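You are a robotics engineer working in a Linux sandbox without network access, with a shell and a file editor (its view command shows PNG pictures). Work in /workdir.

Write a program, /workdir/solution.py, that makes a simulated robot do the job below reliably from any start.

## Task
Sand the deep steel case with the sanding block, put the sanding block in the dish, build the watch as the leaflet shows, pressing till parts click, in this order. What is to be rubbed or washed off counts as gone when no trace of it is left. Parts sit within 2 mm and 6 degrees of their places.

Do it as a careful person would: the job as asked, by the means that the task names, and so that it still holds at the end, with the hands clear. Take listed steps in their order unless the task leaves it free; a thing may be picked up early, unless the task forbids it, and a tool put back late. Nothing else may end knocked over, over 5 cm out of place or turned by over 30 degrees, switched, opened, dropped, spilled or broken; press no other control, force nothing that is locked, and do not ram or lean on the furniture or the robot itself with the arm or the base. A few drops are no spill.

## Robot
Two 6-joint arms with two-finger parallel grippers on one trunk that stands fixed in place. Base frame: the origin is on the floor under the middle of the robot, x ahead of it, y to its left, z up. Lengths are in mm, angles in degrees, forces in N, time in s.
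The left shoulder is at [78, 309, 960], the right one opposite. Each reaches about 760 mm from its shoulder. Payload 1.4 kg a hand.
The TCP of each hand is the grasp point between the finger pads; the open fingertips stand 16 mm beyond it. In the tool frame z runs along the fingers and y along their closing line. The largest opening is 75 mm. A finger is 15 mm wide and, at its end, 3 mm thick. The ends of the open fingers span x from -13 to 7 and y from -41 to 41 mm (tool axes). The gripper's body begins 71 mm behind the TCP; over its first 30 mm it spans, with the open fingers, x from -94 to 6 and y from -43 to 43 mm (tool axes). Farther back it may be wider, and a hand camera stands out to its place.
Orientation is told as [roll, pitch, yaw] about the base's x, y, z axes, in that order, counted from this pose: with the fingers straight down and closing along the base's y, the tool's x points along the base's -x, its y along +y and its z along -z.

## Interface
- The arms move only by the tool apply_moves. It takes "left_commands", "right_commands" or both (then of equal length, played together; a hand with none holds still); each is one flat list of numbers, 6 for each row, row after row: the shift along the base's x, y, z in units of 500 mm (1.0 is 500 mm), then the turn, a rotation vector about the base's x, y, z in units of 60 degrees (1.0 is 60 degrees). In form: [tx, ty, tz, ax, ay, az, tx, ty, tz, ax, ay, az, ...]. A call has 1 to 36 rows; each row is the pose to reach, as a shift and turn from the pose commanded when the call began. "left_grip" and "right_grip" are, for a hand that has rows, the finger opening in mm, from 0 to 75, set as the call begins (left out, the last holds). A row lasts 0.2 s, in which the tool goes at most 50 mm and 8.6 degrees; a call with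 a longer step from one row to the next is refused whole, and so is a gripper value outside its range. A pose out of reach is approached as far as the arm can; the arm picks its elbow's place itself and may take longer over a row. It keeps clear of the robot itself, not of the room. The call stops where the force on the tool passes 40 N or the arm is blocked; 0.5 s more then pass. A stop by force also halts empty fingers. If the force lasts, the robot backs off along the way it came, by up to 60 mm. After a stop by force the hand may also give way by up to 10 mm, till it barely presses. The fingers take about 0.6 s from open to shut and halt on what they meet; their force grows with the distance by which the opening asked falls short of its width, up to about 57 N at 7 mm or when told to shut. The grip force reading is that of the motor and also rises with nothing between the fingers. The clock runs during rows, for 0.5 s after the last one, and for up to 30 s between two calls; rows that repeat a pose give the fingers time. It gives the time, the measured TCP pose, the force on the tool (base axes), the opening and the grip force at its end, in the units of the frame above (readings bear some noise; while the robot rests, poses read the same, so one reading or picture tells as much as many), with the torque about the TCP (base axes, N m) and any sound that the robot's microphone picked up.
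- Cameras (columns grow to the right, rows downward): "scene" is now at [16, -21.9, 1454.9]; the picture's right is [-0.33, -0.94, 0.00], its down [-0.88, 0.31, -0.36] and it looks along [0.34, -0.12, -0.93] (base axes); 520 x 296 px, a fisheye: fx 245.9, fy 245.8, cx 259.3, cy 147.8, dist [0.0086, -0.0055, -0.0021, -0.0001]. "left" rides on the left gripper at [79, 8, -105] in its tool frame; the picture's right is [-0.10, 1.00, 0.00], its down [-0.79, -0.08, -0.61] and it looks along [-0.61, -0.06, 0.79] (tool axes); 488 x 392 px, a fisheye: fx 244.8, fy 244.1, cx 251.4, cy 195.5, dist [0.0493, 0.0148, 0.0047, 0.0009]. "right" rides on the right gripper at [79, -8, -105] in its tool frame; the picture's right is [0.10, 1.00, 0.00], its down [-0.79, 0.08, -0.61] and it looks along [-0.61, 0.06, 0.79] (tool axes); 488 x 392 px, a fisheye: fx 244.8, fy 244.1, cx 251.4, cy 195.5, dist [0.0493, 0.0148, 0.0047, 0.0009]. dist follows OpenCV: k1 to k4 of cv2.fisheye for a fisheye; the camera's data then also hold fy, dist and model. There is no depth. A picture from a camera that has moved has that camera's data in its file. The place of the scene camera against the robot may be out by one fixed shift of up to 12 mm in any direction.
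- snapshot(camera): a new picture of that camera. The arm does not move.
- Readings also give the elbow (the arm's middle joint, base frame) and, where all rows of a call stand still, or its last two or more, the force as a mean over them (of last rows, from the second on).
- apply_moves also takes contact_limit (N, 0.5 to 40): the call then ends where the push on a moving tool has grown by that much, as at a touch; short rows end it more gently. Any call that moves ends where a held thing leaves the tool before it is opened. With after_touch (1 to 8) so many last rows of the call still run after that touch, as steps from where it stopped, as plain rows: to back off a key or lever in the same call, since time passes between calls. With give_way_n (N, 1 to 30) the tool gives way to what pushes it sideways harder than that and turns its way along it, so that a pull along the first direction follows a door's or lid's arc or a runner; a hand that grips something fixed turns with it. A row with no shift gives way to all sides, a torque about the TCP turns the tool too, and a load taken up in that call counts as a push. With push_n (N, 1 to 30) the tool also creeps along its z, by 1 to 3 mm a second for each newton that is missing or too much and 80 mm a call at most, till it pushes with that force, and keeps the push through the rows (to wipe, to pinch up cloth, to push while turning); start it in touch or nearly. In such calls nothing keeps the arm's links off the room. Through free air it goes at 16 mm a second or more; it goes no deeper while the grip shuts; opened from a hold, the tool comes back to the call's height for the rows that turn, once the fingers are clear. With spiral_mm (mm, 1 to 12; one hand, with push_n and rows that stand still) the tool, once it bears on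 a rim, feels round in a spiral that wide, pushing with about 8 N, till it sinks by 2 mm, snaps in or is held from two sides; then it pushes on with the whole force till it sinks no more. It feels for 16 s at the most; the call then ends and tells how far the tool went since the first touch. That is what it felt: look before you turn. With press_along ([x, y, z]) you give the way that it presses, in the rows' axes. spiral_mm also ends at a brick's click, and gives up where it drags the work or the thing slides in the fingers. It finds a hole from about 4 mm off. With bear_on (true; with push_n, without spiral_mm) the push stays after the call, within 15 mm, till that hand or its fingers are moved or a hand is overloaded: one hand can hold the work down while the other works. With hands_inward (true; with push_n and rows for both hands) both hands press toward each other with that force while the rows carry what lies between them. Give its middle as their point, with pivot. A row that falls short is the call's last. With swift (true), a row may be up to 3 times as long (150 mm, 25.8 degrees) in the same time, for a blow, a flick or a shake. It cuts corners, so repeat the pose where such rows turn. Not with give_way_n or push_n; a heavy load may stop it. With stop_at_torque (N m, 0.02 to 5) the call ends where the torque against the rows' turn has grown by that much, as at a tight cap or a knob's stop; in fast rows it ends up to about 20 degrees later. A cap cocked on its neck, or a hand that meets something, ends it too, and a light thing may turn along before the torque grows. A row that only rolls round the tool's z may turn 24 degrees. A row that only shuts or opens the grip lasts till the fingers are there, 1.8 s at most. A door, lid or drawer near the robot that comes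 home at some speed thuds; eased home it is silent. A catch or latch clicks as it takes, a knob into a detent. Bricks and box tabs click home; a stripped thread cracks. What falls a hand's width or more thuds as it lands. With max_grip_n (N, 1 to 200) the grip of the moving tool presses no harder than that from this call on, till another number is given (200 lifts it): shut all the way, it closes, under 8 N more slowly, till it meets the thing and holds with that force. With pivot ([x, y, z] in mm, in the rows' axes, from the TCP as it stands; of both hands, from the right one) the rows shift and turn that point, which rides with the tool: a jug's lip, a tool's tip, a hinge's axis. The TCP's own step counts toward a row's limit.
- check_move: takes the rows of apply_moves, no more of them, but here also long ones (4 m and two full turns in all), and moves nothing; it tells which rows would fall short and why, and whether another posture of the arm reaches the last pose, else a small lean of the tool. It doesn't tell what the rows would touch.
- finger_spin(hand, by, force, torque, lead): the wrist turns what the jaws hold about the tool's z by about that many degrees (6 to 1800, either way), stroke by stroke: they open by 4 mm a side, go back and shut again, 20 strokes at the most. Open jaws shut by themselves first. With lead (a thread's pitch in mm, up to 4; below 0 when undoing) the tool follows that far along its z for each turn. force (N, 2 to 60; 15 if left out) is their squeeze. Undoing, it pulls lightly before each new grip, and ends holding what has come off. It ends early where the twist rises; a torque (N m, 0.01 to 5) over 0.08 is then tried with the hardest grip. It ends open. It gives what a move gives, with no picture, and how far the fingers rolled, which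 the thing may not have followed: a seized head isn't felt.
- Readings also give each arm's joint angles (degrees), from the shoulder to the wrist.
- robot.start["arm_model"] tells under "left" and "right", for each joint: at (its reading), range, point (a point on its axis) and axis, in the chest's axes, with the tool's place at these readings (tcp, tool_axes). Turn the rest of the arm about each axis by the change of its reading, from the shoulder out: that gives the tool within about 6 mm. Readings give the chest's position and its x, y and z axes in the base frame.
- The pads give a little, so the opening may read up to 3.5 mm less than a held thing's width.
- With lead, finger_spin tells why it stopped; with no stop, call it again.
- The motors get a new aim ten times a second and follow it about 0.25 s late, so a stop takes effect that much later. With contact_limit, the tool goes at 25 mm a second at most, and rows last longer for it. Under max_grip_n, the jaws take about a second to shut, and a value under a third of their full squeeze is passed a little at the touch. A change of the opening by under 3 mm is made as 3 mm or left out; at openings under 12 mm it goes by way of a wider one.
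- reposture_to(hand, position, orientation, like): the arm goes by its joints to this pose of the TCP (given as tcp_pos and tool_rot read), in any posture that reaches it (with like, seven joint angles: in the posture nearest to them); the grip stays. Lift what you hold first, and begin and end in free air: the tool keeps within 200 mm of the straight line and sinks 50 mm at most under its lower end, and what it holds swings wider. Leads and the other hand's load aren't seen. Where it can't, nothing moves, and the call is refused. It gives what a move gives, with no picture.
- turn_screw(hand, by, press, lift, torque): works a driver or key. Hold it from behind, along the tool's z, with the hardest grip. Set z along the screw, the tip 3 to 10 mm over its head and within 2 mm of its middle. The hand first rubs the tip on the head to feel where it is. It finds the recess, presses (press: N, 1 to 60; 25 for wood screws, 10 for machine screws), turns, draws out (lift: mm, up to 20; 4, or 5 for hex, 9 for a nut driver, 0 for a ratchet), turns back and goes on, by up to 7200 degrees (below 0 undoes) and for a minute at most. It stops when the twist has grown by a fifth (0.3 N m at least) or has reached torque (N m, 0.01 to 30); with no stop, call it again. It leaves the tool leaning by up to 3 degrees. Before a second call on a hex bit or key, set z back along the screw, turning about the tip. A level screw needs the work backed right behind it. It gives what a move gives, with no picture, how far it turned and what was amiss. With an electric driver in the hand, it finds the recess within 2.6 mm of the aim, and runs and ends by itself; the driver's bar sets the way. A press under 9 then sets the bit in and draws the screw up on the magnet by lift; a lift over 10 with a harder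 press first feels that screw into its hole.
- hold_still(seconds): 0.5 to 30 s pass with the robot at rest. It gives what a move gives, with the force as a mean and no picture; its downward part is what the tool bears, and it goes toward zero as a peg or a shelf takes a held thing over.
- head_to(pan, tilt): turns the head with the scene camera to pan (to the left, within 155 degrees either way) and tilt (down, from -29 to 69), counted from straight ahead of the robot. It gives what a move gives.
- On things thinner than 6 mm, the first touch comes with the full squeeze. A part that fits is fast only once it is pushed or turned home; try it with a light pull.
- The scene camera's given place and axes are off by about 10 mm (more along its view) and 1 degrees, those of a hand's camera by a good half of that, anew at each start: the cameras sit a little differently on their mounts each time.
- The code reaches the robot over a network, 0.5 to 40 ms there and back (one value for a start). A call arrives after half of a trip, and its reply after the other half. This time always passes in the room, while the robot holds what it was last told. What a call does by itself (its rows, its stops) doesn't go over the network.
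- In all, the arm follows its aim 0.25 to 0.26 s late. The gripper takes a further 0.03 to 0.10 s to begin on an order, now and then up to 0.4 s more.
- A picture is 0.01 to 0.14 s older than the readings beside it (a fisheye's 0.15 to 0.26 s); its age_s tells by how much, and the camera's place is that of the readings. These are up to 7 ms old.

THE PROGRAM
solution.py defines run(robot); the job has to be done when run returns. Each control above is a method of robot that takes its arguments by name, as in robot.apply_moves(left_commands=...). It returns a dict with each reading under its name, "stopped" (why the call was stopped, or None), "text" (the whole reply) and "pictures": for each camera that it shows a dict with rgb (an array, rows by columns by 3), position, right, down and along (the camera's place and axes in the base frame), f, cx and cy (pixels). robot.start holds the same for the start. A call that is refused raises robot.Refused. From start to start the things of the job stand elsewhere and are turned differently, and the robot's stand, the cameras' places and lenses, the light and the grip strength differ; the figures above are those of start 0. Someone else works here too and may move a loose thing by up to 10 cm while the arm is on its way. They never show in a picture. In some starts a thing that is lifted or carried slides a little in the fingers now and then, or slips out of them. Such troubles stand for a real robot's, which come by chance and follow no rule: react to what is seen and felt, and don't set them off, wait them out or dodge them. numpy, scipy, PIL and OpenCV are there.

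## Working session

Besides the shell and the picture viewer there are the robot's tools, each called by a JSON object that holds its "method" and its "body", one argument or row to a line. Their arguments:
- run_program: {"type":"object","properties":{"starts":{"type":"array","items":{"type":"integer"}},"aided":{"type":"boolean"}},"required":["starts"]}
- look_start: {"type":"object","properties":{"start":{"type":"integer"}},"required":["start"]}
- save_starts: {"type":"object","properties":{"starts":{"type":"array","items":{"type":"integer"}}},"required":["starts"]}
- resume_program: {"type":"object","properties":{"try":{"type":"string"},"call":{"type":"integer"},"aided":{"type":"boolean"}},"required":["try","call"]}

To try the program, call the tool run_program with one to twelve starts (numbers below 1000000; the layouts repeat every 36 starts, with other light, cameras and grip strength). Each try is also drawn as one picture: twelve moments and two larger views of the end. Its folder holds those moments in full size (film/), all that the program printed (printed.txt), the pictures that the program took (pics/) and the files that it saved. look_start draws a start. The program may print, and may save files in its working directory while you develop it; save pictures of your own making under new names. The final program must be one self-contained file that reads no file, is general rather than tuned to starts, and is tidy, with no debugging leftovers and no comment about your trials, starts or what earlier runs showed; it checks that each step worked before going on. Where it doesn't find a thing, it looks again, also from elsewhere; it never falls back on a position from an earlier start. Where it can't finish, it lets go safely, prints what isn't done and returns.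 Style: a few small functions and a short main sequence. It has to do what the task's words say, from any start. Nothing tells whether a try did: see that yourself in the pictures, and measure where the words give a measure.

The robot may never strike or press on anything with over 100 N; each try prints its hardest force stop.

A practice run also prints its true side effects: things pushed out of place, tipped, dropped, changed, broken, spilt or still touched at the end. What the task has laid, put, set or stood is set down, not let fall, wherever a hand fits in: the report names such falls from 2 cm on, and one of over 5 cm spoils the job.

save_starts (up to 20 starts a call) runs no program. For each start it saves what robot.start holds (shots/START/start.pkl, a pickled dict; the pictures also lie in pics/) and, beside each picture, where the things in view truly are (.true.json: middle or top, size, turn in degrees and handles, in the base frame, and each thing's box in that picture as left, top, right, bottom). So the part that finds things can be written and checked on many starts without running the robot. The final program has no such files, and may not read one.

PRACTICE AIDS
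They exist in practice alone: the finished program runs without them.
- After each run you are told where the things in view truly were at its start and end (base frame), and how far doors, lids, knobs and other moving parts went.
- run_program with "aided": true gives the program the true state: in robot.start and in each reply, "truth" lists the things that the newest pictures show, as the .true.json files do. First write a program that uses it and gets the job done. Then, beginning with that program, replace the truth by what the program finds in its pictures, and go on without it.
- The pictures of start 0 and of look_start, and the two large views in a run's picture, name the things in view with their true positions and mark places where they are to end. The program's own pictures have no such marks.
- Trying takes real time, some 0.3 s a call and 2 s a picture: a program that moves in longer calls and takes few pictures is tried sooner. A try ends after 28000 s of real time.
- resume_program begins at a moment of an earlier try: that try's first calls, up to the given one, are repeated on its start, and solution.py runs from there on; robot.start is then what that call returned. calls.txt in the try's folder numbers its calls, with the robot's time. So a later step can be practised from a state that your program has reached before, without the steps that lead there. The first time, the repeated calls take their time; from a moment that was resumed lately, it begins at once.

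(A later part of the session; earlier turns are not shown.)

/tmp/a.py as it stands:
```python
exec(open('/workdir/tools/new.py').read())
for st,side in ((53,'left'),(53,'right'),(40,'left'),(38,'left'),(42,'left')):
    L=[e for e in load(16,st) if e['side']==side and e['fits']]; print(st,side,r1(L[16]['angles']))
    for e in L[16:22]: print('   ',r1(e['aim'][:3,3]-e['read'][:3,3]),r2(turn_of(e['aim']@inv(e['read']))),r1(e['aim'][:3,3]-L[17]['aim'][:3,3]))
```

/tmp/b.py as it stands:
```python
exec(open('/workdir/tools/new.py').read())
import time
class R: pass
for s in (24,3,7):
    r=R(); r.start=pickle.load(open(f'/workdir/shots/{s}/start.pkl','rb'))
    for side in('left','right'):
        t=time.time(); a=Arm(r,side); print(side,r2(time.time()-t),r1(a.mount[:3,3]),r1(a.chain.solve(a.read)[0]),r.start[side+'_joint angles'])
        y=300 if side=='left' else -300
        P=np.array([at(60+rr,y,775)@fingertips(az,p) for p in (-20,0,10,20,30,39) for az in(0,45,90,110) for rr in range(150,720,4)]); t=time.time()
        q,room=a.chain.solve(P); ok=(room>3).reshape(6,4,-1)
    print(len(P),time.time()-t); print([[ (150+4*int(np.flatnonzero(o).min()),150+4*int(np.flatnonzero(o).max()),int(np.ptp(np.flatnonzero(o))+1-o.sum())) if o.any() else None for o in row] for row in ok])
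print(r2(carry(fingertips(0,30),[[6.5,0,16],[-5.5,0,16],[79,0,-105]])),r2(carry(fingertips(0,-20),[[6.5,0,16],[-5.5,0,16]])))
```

{"method": "resume_program", "body": {
  "try": "021_start15",
  "call": 178,
  "aided": true
}}

```text
start 15: the program ran to its end; ended at 380 s after 0 calls; force stops 0; side effects: none; picture: runs/024_start15/film.png
truly, at the start (base frame, mm): sanding block middle [324.0, -31.0, 751.0], turned 71.0 degrees; deep steel case middle [472.0, 50.0, 768.0], turned -90.0 degrees; dish top [480.0, -175.0, 744.0], turned -90.0 degrees; movement ring middle [485.0, 259.0, 759.0], turned -93.0 degrees; dial movement middle [481.0, 189.0, 760.0], turned -163.0 degrees; domed watch glass middle [429.0, 262.0, 759.0], turned -93.0 degrees; fluted bezel middle [425.0, 192.0, 760.0], turned -93.0 degrees; buckle strap middle [372.0, 36.0, 742.0], turned 164.0 degrees; tail strap middle [373.0, -201.0, 759.0], turned -79.0 degrees; strap rest middle [351.0, -207.0, 748.0], turned -79.0 degrees; watch parts board middle [455.0, 226.0, 749.0], turned -93.0 degrees; dish middle [480.0, -175.0, 747.0], turned -90.0 degrees; watch leaflet middle [642.0, 79.0, 873.0], turned -87.0 degrees; red tin middle [390.0, -395.0, 752.0], turned -80.0 degrees; strap carton middle [510.0, -400.0, 749.0], turned -6.0 degrees; parcel box left front ear middle [368.0, -492.0, 741.0], turned to -0.0 degrees (shut 90.0, open 0.0)
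truly, at the end (base frame, mm): sanding block middle [478.0, -176.0, 755.0], turned 0.0 degrees; deep steel case middle [473.0, 51.0, 768.0], turned -89.0 degrees; dish top [480.0, -175.0, 744.0], turned -90.0 degrees; dial movement middle [471.0, 51.0, 768.0], turned -89.0 degrees; domed watch glass middle [470.0, 51.0, 774.0], turned -40.0 degrees; fluted bezel middle [470.0, 51.0, 775.0], turned -92.0 degrees; buckle strap middle [372.0, 36.0, 742.0], turned 164.0 degrees; tail strap middle [373.0, -201.0, 759.0], turned -79.0 degrees; watch leaflet middle [642.0, 79.0, 873.0], turned -87.0 degrees; watch parts board middle [455.0, 226.0, 749.0], turned -93.0 degrees; red tin middle [390.0, -395.0, 752.0], turned -80.0 degrees; parcel box left front ear middle [368.0, -492.0, 741.0], turned to -0.0 degrees (shut 90.0, open 0.0); dish middle [480.0, -175.0, 747.0], turned -90.0 degrees; parcel box inner wall middle [321.0, -620.0, 741.0], turned to 0.0 degrees (shut 90.0, open 0.0); strap rest middle [351.0, -207.0, 748.0], turned -79.0 degrees; parcel box left side middle [461.0, -492.0, 741.0], turned to 0.0 degrees (shut 90.0, open 0.0)
truly, parts that move: parcel box left front ear turns from 90 (shut) to 0 (open) degrees: -0 at the start, -0 to -0 on the way, -0 at the end; parcel box inner wall turns from 90 (shut) to 0 (open) degrees: 0 at the start, 0 to 0 on the way, 0 at the end; parcel box left side turns from 90 (shut) to 0 (open) degrees: 0 at the start, 0 to 0 on the way, 0 at the end
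CRASH TypeError: watch_case() takes 1 positional argument but 2 were given
```

```bash
cd /workdir && grep 'TR\|TEXT\|!\|Error' runs/024_start15/log.txt | sed 's/  */ /g; s/\.0 / /g' | cut -c7-190 | head -60
```

```text
 ! fit_strap TypeError('watch_case() takes 1 positional argument but 2 were given')
ror: watch_case() takes 1 positional argument but 2 were given
```

```bash
cd /workdir; ls; wc -l src/*.py dev/*.py; cat mk.sh; cat dev/harness.py
```

```text
__pycache__
dev
lg
mk.sh
pics
rs
runs
shots
solution.py
src
start0
tools
v
    89 src/10_geometry.py
   102 src/20_shapes.py
    91 src/25_things.py
   159 src/30_view.py
   119 src/35_search.py
   237 src/40_arm.py
   149 src/50_bench.py
   102 src/60_plan.py
   173 src/70_handle.py
   158 src/80_job.py
    13 dev/an1.py
    11 dev/an2.py
    21 dev/arm0.py
    54 dev/ba.py
    32 dev/ba2.py
    28 dev/cal1.py
    49 dev/cal2.py
    36 dev/cal3.py
    34 dev/cal4.py
     7 dev/cal5.py
    14 dev/cam.py
   156 dev/core0.py
    23 dev/core1.py
    57 dev/core2.py
    22 dev/e1.py
    47 dev/e10.py
    46 dev/e11.py
     7 dev/e12.py
    45 dev/e13.py
    39 dev/e2.py
    39 dev/e3.py
    39 dev/e4.py
    42 dev/e5.py
    58 dev/e6.py
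    27 dev/e7.py
    27 dev/e8.py
    41 dev/e9.py
    53 dev/geom0.py
   151 dev/harness.py
    30 dev/kin.py
    47 dev/lib0.py
    17 dev/m1.py
    34 dev/m2.py
    35 dev/m3.py
     2 dev/nosand.py
    16 dev/o1.py
    13 dev/ortho.py
     9 dev/p1.py
    15 dev/p2.py
    17 dev/p3.py
    14 dev/p4.py
    33 dev/p5.py
    21 dev/p6.py
    10 dev/p7.py
    16 dev/p8.py
    18 dev/p9.py
    10 dev/pv.py
    21 dev/rust.py
    15 dev/s1.py
    24 dev/s2.py
    28 dev/s3.py
    18 dev/s4.py
    16 dev/s5.py
    20 dev/s6.py
    28 dev/s7.py
    21 dev/s8.py
    20 dev/t1.py
    43 dev/t2.py
    12 dev/t3.py
    23 dev/t4.py
    98 dev/vis.py
    30 dev/x1.py
    10 dev/yaws.py
  3381 total
#!/bin/bash
# ./mk.sh            -> clean solution.py
# ./mk.sh a.py b.py  -> src + dev/a.py + harness + dev/b.py ... ("H" stands for the harness)
cd /workdir; cat src/*.py > solution.py
for f in "$@"; do if [ $f = H ]; then cat dev/harness.py; else cat dev/$f; fi >> solution.py; done
python3 -m py_compile solution.py && wc -l solution.py

# ================================================================== DEV HARNESS
import pickle, builtins, functools, time, traceback
np.set_printoptions(linewidth=220, suppress=True, formatter={'float': lambda x: f'{x:g}'})
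_out = open('log.txt', 'w'); LOG = []; TRUTH = {}; CLOCK = [0]; DEPTH = [0]; BENCH = []; SPY = []; QUIET = [True]; CALLS = [0]
def r1(x): return np.round(x, 1)
def r2(x): return np.round(x, 2)
def say(*a): builtins.print(f'{CLOCK[0]:6.1f}', ' ' * DEPTH[0], *a, file=_out, flush=True)
def print(*a): say('PRINT', *a); builtins.print(*a)
def P(T):
    h = BENCH[0].holder.pose if BENCH else None; p = T[:3, 3] - (0 if T[2, 3] < 300 else (0, 0, TABLE) if h is None else h[:3, 3])
    return f'({p[0]:.1f} {p[1]:.1f} {p[2]:.1f} y{yaw_of(T):.1f} t{min(tilt_of(T),180-tilt_of(T)):.1f})'
def show(x):
    if isinstance(x, Thing): return x.name
    if isinstance(x, Arm): return x.side
    if isinstance(x, View): return f'#{getattr(x,"index","?")}'
    if isinstance(x, np.ndarray): return P(x) if x.shape == (4, 4) else str(r2(x)) if x.size < 8 else '.'
    if isinstance(x, (list, tuple)): return '[' + ' '.join(map(show, x)) + ']' if len(x) < 5 else '.'
    if isinstance(x, (float, np.floating)): return f'{x:.2f}'
    return str(x) if isinstance(x, (int, str, bool, np.bool_, type(None))) else '.'
def traced(f, name, quiet=False):
    @functools.wraps(f)
    def g(*a, **k):
        if not quiet: say('>', name, *[show(x) for x in a if show(x) != '.'], f'@{CALLS[0]}')
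        DEPTH[0] += 1
        try: r = f(*a, **k)
        except Exception as e: DEPTH[0] -= 1; say('!', name, repr(e)); raise
        DEPTH[0] -= 1
        if quiet: say('=', name, *[show(x) for x in a if show(x) != '.'], '->', show(r))
        elif r is not None: say('<', name, show(r))
        return r
    return g
NAMES = {'holder': 'deep steel case', 'case': 'deep steel case', 'parts board': 'watch parts board', 'dial': 'dial movement', 'glass': 'domed watch glass', 'bezel': 'fluted bezel'}
MID = {'glass': 2.6, 'movement ring': 2.25, 'dial': 3.6, 'bezel': 3.5, 'sanding block': 11, 'dish': 7.2, 'parts board': 9.5, 'strap rest': 8.5}
def true_text(name, pose=None):
    t = SPY[0].seen.get(NAMES.get(name, name))
    if not t or 'centre' not in t: return ''
    if pose is None or not HOLDER or BENCH[0].holder.pose is None: return f"T[{t['centre'][0]:.0f} {t['centre'][1]:.0f} {t['foot_top_z'][0]-740:.0f}..{t['foot_top_z'][1]-740:.0f} yaw {t.get('yaw')} tilt {t.get('tilt')}]"
    mid = carry(pose, {'tail strap': (56.7, 0, 1.8), 'buckle strap': (42.7, 0, 2), 'case': (2.2, 0, 5.9)}.get(name, (0, 0, MID.get(name, 0))))
    rel = np.array(t['centre']) - HOLDER[0]; err = mid - BENCH[0].holder.pose[:3, 3] - rel
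    dy = wrap(yaw_of(pose) - t.get('yaw', 0) - {'dial': 90, 'case': 90, 'buckle strap': 180}.get(name, 0))
    if name not in ('dial', 'tail strap', 'buckle strap'): dy = (dy + 90) % 180 - 90
    ytxt = '' if name in ('glass', 'bezel', 'movement ring') else f' {dy:.1f}d'
    return f"T[{rel[0]:.0f} {rel[1]:.0f} {t['foot_top_z'][0]-740:.0f}..{t['foot_top_z'][1]-740:.0f} y{t.get('yaw'):.0f} t{t.get('tilt'):.0f}] E[{err[0]:.1f} {err[1]:.1f} {err[2]:.1f}{ytxt}]"
HOLDER = []
class Spy:
    def __init__(s, robot): s.robot = robot; s.start = robot.start; s.Refused = robot.Refused; s.truth(robot.start); SPY.append(s)
    def truth(s, d):
        s.seen = {t['name']: t for t in d.get('truth') or [] if 'centre' in t or 'top' in t}; TRUTH.update(s.seen)
        c = s.seen.get('deep steel case')
        if c and not HOLDER: HOLDER.append(np.array([round((c['centre'][0] - 22) / 50) * 50 + 19.8, round(c['centre'][1] / 50) * 50, 740]))
    def snapshot(s, **k):
        d = s.robot.snapshot(**k); s.truth(d); CALLS[0] += 1; return d
    def apply_moves(s, **k):
        d = s.robot.apply_moves(**k); CLOCK[0] = d['clock']; s.last = d; CALLS[0] += 1
        extra = [l for l in d['text'].split('\n') if not l.startswith(('left_', 'right_', 'chest', 'head', 'clock', 'left joints', 'right joints', 'stops so far')) and 'joints allow' not in l]
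        side = 'left' if 'left_commands' in k else 'right'
        if extra: say('   TEXT', extra, d[side + '_wrist_force'], 'width', d[side + '_grip_width'])
        return d
_look = Arm.look
def look(s, *a, **k):
    v = _look(s, *a, **k); v.index = len(LOG); st = [f.name for f in traceback.extract_stack()]
    v.entry = dict(pic=v.picture, side=s.side, read=s.read, errors=s.errors, angles=s.angles, mount=s.mount, width=s.width, balance=s.balance, aim=s.aim,
        truth=dict(s.robot.seen), clock=CLOCK[0], tag='/'.join(n for n in st[-14:] if n in TAGS), load=s.load and s.load.name, held=s.held, fits=[], view=v,
        things={t.name: t.pose for t in BENCH[0].things})
    LOG.append(v.entry); return v
Arm.look = look
_fit = View.fit
def fit(s, thing, guess, *a, **k):
    pose, q = _fit(s, thing, guess, *a, **k)
    if hasattr(s, 'entry'):
        s.entry['fits'].append((thing.name, guess, pose, q, s.pose)); d = inv(guess) @ pose; s.last_fit = (q, d)
    return pose, q
View.fit = fit
_init = Bench.__init__
def init(s, robot): BENCH.append(s); _init(s, robot)
Bench.__init__ = init
def dtext(d): return f'{r1(d[:3,3])}{r1(turn_of(d))}'
_blook = Bench.look
def blook(s, arm):
    e0 = arm.pose; h0 = arm.held; v = _blook(s, arm); F = v.entry['fits']; h = [f for f in F if f[0] == 'holder']
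    if arm.load: F = [f for f in F if f[0] == arm.load.name]
    txt = f'look #{v.index} {arm.side} {P(arm.pose @ at(z=16))} holder {max([f[3] for f in h], default=0):.2f} shift {r1(arm.pose[:3,3]-e0[:3,3])}'
    if arm.load: txt += f' | load q {F[-1][3]:.2f} d {dtext(inv(h0) @ arm.held)} at {P(arm.load.pose)} {true_text(arm.load.name, arm.load.pose)}'
    say(txt); return v
Bench.look = blook
_bfit = Bench.fit; SCORES = []
def bfit(s, view, thing, guess, *a):
    r = _bfit(s, view, thing, guess, *a); SCORES.append((r[0], view.last_fit[0] if hasattr(view, 'last_fit') else 0, r[1], view.index)); return r
Bench.fit = bfit
_detect = Bench.detect
def detect(s, views, thing, anywhere=True):
    del SCORES[:]; old = thing.pose; r = _detect(s, views, thing, anywhere); S = sorted(SCORES, key=lambda f: -f[0])
    if S and not anywhere and not any(n in [f.name for f in traceback.extract_stack()] for n in ('take', 'land', 'lay_on_case')) : pass
    elif S and not anywhere and norm(thing.middle - BENCH[0].active.pose[:3, 3]) > 60: pass
    elif S:
        nxt = [f[0] for f in S if apart(f[2], S[0][2]) > 10][:1]
        say(f'  detect {thing.name} {"any" if anywhere else ""} {"ok" if r else "NO"} #{S[0][3]} {S[0][0]:.2f} q {S[0][1]:.2f} next {r2(nxt)} {P(S[0][2])}', true_text(thing.name, S[0][2]))
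    else: say(f'  detect {thing.name} nothing')
    return r
Bench.detect = detect
_wc = watch_case
def watch_case(b):
    v = _wc(b); say('  case', P(b.case.pose), true_text('case', b.case.pose)); return v
_arrive = Arm.arrive
def arrive(s, pose, *a):
    _arrive(s, pose, *a); say('  arrive', r1((s.pose @ at(z=16))[:3, 3] - (pose @ at(z=16))[:3, 3]), 'F', SPY[0].last[s.side + '_wrist_force'])
Arm.arrive = arrive
_route = route
def route(bench, thing, *a):
    t = time.process_time(); arm, hold, goal = _route(bench, thing, *a)
    say(f'route {thing.name} {arm.side} tool {P(thing.pose @ hold)} lean {-np.degrees(np.arcsin(hold[2,0])):.0f} goal {show(goal)} cpu {time.process_time()-t:.1f}'); return arm, hold, goal
TAGS = 'survey search look_at hover take land let_go set_aside fetch press rust_map rub sand_once sand clear_dish put_block_away drop_in click_in fit_strap finish'.split()
for _n in TAGS:
    if _n in globals() and _n not in ('look_at', 'hover', 'fetch'): globals()[_n] = traced(globals()[_n], _n)
TAGS += ['settle', 'lay_on_case']
rust_left = traced(rust_left, 'rust_left', True)
STATES = []; STEP = [0]; _persist = persist
def state_of(b):
    return dict(call=CALLS[0], step=STEP[0], clock=CLOCK[0], holder=HOLDER[:], start=b.start0, bare=np.packbits(b.bare), active=b.active and b.active.side,
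        loose=[t.name for t in b.parts], things={t.name: {k: v for k, v in vars(t).items() if k in ('pose', 'fitted')} for t in b.things},
        arms=[{k: (v and v.name if k == 'load' else list(v) if isinstance(v, list) else v) for k, v in vars(a).items() if k not in ('robot', 'chain')} for a in b.arms])
def persist(step, *a, **k):
    if [f.name for f in traceback.extract_stack()].count('persist') > 1 or traceback.extract_stack()[-2].name != 'run': return _persist(step, *a, **k)
    STEP[0] += 1
    if RESUME and STEP[0] < RESUME['step']: return
    if STEP[0] > LAST_STEP: return
    STATES.append(state_of(BENCH[0])); say(f'STEP {STEP[0]} @{CALLS[0]}')
    return _persist(step, *a, **k)
RESUME = None; LAST_STEP = 99
_init2 = Bench.__init__
def init2(s, robot):
    if not RESUME:
        s.start0 = {k: v for k, v in robot.start.items() if k in ('arm_model', 'chest position')}; return _init2(s, robot)
    R = RESUME; robot.start = {**robot.start, **R['start'], 'pictures': {'left': 0, 'right': 0}}; s.start0 = R['start']
    f, n = Arm.find_mount, Arm.note; Arm.find_mount = lambda a, p: None; Arm.note = lambda a, r: setattr(a, 'read', None)
    _init2(s, robot); Arm.find_mount, Arm.note = f, n
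    T = {t.name: t for t in s.things}; HOLDER[:] = R['holder']; CALLS[0] = R['call']; CLOCK[0] = R['clock']
    for n, d in R['things'].items(): vars(T[n]).update(d)
    for a, d in zip(s.arms, R['arms']): vars(a).update(d); a.load = a.load and T[a.load]
    s.parts = [T[n] for n in R['loose']]; s.bare = np.unpackbits(R['bare'])[:s.bare.size].reshape(s.bare.shape); s.active = next((a for a in s.arms if a.side == R['active']), None)
Bench.__init__ = init2
_run = run
def run(robot):
    t = time.process_time()
    try: _run(Spy(robot))
    except Exception: say(traceback.format_exc()); builtins.print('CRASH', traceback.format_exc().splitlines()[-1])
    finally:
        say('END cpu', time.process_time() - t)
        for e in LOG: v = e.pop('view'); e['pose'] = v.pose; e['balance'] = v.balance
        pickle.dump(LOG, open('log.pkl', 'wb')); pickle.dump(STATES, open('states.pkl', 'wb'))
```

```bash
cd /workdir; cat dev/x1.py; cat src/80_job.py
```

```text
def tr(tag):
    S=SPY[0].seen; out=[]
    for n in ('buckle strap','tail strap','deep steel case'):
        t=S.get(n)
        if t and norm((t['centre']-HOLDER[0])[:2])<110: out.append(f"{n[:4]} {np.subtract(t['centre'],HOLDER[0]).round(0)} y{t['yaw']:.0f} t{t['tilt']} z{np.subtract(t['foot_top_z'],740)}")
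    b=BENCH[0]; a=b.active; say('TR',tag,'Fz',SPY[0].last[a.side+'_wrist_force'][2],'tip',r1((a.pose@at(z=17))[2,3]-740),'rel',P(inv(b.case.pose)@a.load.pose) if a.load else '',*out,'|',P(b.case.pose))
def fit_strap(b,s):
    side=1 if s is b.buckle else -1
    watch_case(b,[side])
    arm,place=fetch(b,s,b.case,(s.seat@at(3.5,0,1.5))[None])
    for k in range(6):
        land(b,arm,b.case,place,.6); tr('landed')
        t=SPY[0].seen[s.name]
        if t['foot_top_z'][1]-740<30: break
    for k in range(2):
        arm.play([at(0,-2.5*side,0)@arm.aim]*2,2); b.look(arm); tr('slid')
    let_go(arm); b.look(arm); tr('let go')
    for rise in (9,10.5,12):
        slope=np.degrees(np.arcsin(rise/40.6))
        poses=np.array([b.case.pose@s.seat@at(9,0,5.3,d)@frame(turn([0,slope,0]))@at(-20.3)@fingertips(yaw,lean) for d in (-20,-10,0,10,20) for yaw in (90,-90) for lean in LEANS])
        arm,i=cheapest(b,poses,38,skip=s); b.use(arm); arm.travel(poses[i],38); b.look(arm)
        settle(b,arm,lambda:poses[i],TIP,(1.5,4.5),0); tr(f'touch {rise}')
        touch=arm.aim; arm.heard=''; angles=arm.angles
        point=(inv(poses[i])@b.case.pose@s.seat@at(-1,0,8))[:3,3]
        for F in (4,8,12,16,20,25,31):
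            ok=arm.play([arm.straining(arm.angles,-F*UP,point)]*2,10); arm.look(); tr(F)
            if not ok or 'snap' in arm.heard or SPY[0].seen['deep steel case']['tilt']>7: break
        arm.play([touch],8); arm.rise(25); b.look(arm); tr('after')
        if 'snap' in arm.heard: b.parts.remove(s); return
    raise SystemError


# ------------------------------------------------------------------ the job

def turns(place, step=30):
    return np.array([place @ at(yaw=yaw) for yaw in range(0, 360, step)])


ON_RIM, IN_DISH = turns(at(z=RIM)), turns(at(z=DISH_FLOOR))


def watch_case(bench, sides=(1, -1)):
    """Measures how the case is turned in the holder, from one of these ends of it; gives the view."""
    view = look_at(bench, bench.case.pose[:3, 3], [(x, side * y, 165) for x, y in ALONG_LUGS for side in sides])
    middle = (bench.holder if bench.dial in bench.parts else bench.dial).pose[:2, 3]
    bench.case.pose = turned_to_lugs(view, bench.case, at(*middle, TABLE + CASE_FOOT, yaw_of(bench.holder.pose)))
    return view


def rust_map(bench):
    """A picture of the case's floor in which rust is bright."""
    view = watch_case(bench)
    x, y = np.mgrid[-18:18:.5, -18:18:.5]
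    points = carry(bench.case.pose, np.dstack([x, y, 0 * x + 2.6]))
    pixels, eye = view.project(points), carry(inv(bench.case.pose), view.pose[:3, 3])
    over_rim = np.dstack([x, y]) + eye[:2] * (RIM - 2.6) / eye[2]
    shown = (view.shows(pixels) & (np.hypot(x, y) < 16.5) & (norm(over_rim, axis=2) < 17)).astype(np.float32)
    red, _, blue = cv2.GaussianBlur(view.sample(pixels), (0, 0), 1.2).transpose(2, 0, 1)
    brown = (red - blue) / (red + blue + 1)
    return shown * (brown - cv2.GaussianBlur(brown * shown, (0, 0), 6) / (cv2.GaussianBlur(shown, (0, 0), 6) + 1e-6))


def rust_left(before, now):
    """The share of the first map's rust that the worst side of the case still has."""
    x, y = np.mgrid[-18:18:.5, -18:18:.5]
    sides = [abs(wrap(np.degrees(np.arctan2(y, x)) - side)) < 50 for side in range(0, 360, 45)]
    return max((before * now)[side].sum() / ((before ** 2)[side].sum() + .1 * (before ** 2).sum()) for side in sides)


def rub(arm, rim, loops, force=9.0):
    """Moves the block round on the case's rim. It leans a little into the offset, so that its trailing end is free."""
    phases = np.linspace(0, 2 * np.pi, 8, endpoint=False)
    offsets = np.c_[5 * np.sin(phases), -11 * np.cos(phases), 0 * phases]
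    headings = np.c_[5 * np.cos(phases), 11 * np.sin(phases), 0 * phases]
    aims = []
    for offset, heading in zip(offsets, headings):
        pose = rim @ frame(turn([0, .3 * offset[0], 0]), offset) @ inv(arm.held)
        push = force * (.33 * rim[:3, :3] @ heading / norm(heading) - UP)
        aims.append(arm.straining(arm.joints(pose), push, arm.held[:3, 3]))
    touch = arm.aim
    done = arm.play([arm.straining(arm.angles, -force * UP, arm.held[:3, 3])], 12) and arm.play(aims * loops)
    arm.play([arm.straining(arm.joints(rim @ inv(arm.held)), -force * UP, arm.held[:3, 3])] * 2, 12)
    arm.play([touch], 12)
    arm.rise(15)
    if not done:
        raise Trouble("the block caught on the case")


def sand_once(bench):
    arm, place = fetch(bench, bench.block, bench.case, ON_RIM, then=bench.dish.pose @ IN_DISH)
    land(bench, arm, bench.case, place, 1.2)
    rub(arm, bench.case.pose @ place, 27)


def sand(bench):
    """Sands till the rust no longer shows, and half as long again for its last traces."""
    persist(fetch, bench, bench.block, bench.case, ON_RIM, 0.0, bench.dish.pose @ IN_DISH)
    before, rounds = persist(rust_map, bench), 0
    while rounds < 3 or rust_left(before, persist(rust_map, bench)) > .12:
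        persist(sand_once, bench)
        rounds += 1
        if rounds > 14:
            raise Trouble("the rust does not come off")
    for _ in range(rounds // 2 + 1):
        persist(sand_once, bench)


def clear_dish(bench):
    """Lays a strap that is in the way on the bare table."""
    for strap in (bench.buckle, bench.tail):
        if strap.pose is None or bench.dish.pose is None:
            continue
        points = carry(inv(bench.dish.pose) @ strap.pose, strap.edges[:, :3])
        if bench.holding(strap) or (norm(points[:, :2], axis=1) < 36).any():
            spots = inv(bench.holder.pose) @ free_spots(bench, strap)
            arm, place = fetch(bench, strap, bench.holder, spots)
            set_aside(bench, arm, bench.holder.pose @ place)


def put_block_away(bench):
    if bench.dish.pose is None:
        search(bench, bench.dish)
    arm, place = fetch(bench, bench.block, bench.dish, IN_DISH)
    land(bench, arm, bench.dish, place, 3)
    let_go(arm)
    if not bench.detect([bench.look(arm)], bench.block) or apart(bench.block.pose, bench.dish.pose) > 15:
        raise Trouble("the block is not in the dish")


def lay_on_case(bench, part, places, extra=0.0, within=.7):
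    """Sets a part down at one of these places and makes sure that it lies in its seat."""
    arm, place = fetch(bench, part, bench.case, at(z=part.drop) @ places, extra)
    land(bench, arm, bench.case, place, within)
    let_go(arm)
    if part not in bench.look(arm).things or not bench.seated(part, part.pose):
        raise Trouble(f"the {part.name} is not in its seat")


def drop_in(bench, part, places):
    """The ring and the dial lie loose on the floor of the case."""
    lay_on_case(bench, part, places, within=1.0)
    bench.parts.remove(part)


def click_in(bench, part, places, extra, spots, opening):
    lay_on_case(bench, part, places, extra)
    if not press(bench, part, spots, opening):
        raise Trouble(f"the {part.name} did not click")
    bench.parts.remove(part)


def fit_strap(bench, strap):
    if not bench.holding(strap):
        watch_case(bench)
    rolls = np.array([0, 7, -7, 14, -14])
    places = np.array([strap.seat @ frame(turn([roll, 0, 0]), (0, 0, abs(roll) / 10)) for roll in rolls])
    click_in(bench, strap, places, abs(rolls) / 3.5, [at(x, 0, 3.6) for x in (6, 8, 11)], 0)


def finish(bench):
    """Sets down what is still held and takes the hands away."""
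    for arm in bench.arms:
        try:
            if arm.load:
                spots = inv(bench.holder.pose) @ free_spots(bench, arm.load)
                set_aside(bench, arm, bench.holder.pose @ fetch(bench, arm.load, bench.holder, spots)[1])
            arm.park()
        except Trouble as trouble:
            print(f"the {arm.side} hand is not clear: {trouble}")


def run(robot):
    bench = Bench(robot)
    steps = [("finding the things", survey), ("clearing the dish", clear_dish), ("sanding the case", sand),
             ("putting the block in the dish", put_block_away),
             ("looking at the case", watch_case),
             ("fitting the ring", drop_in, bench.ring, turns(bench.ring.seat)),
             ("fitting the dial", drop_in, bench.dial, bench.dial.seat[None]),
             ("fitting the glass", click_in, bench.glass, turns(bench.glass.seat), 0.0, [at(z=5)], 8),
             ("fitting the bezel", click_in, bench.bezel, turns(bench.bezel.seat), 0.0, [at(z=6.8)], 39),
             ("fitting the buckle strap", fit_strap, bench.buckle), ("fitting the tail strap", fit_strap, bench.tail)]
    for number, (name, step, *arguments) in enumerate(steps):
        try:
            persist(step, bench, *arguments)
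        except Trouble as trouble:
            print(f"{trouble}; not done: {', '.join(name for name, *_ in steps[number:])}")
            break
    finish(bench)
```

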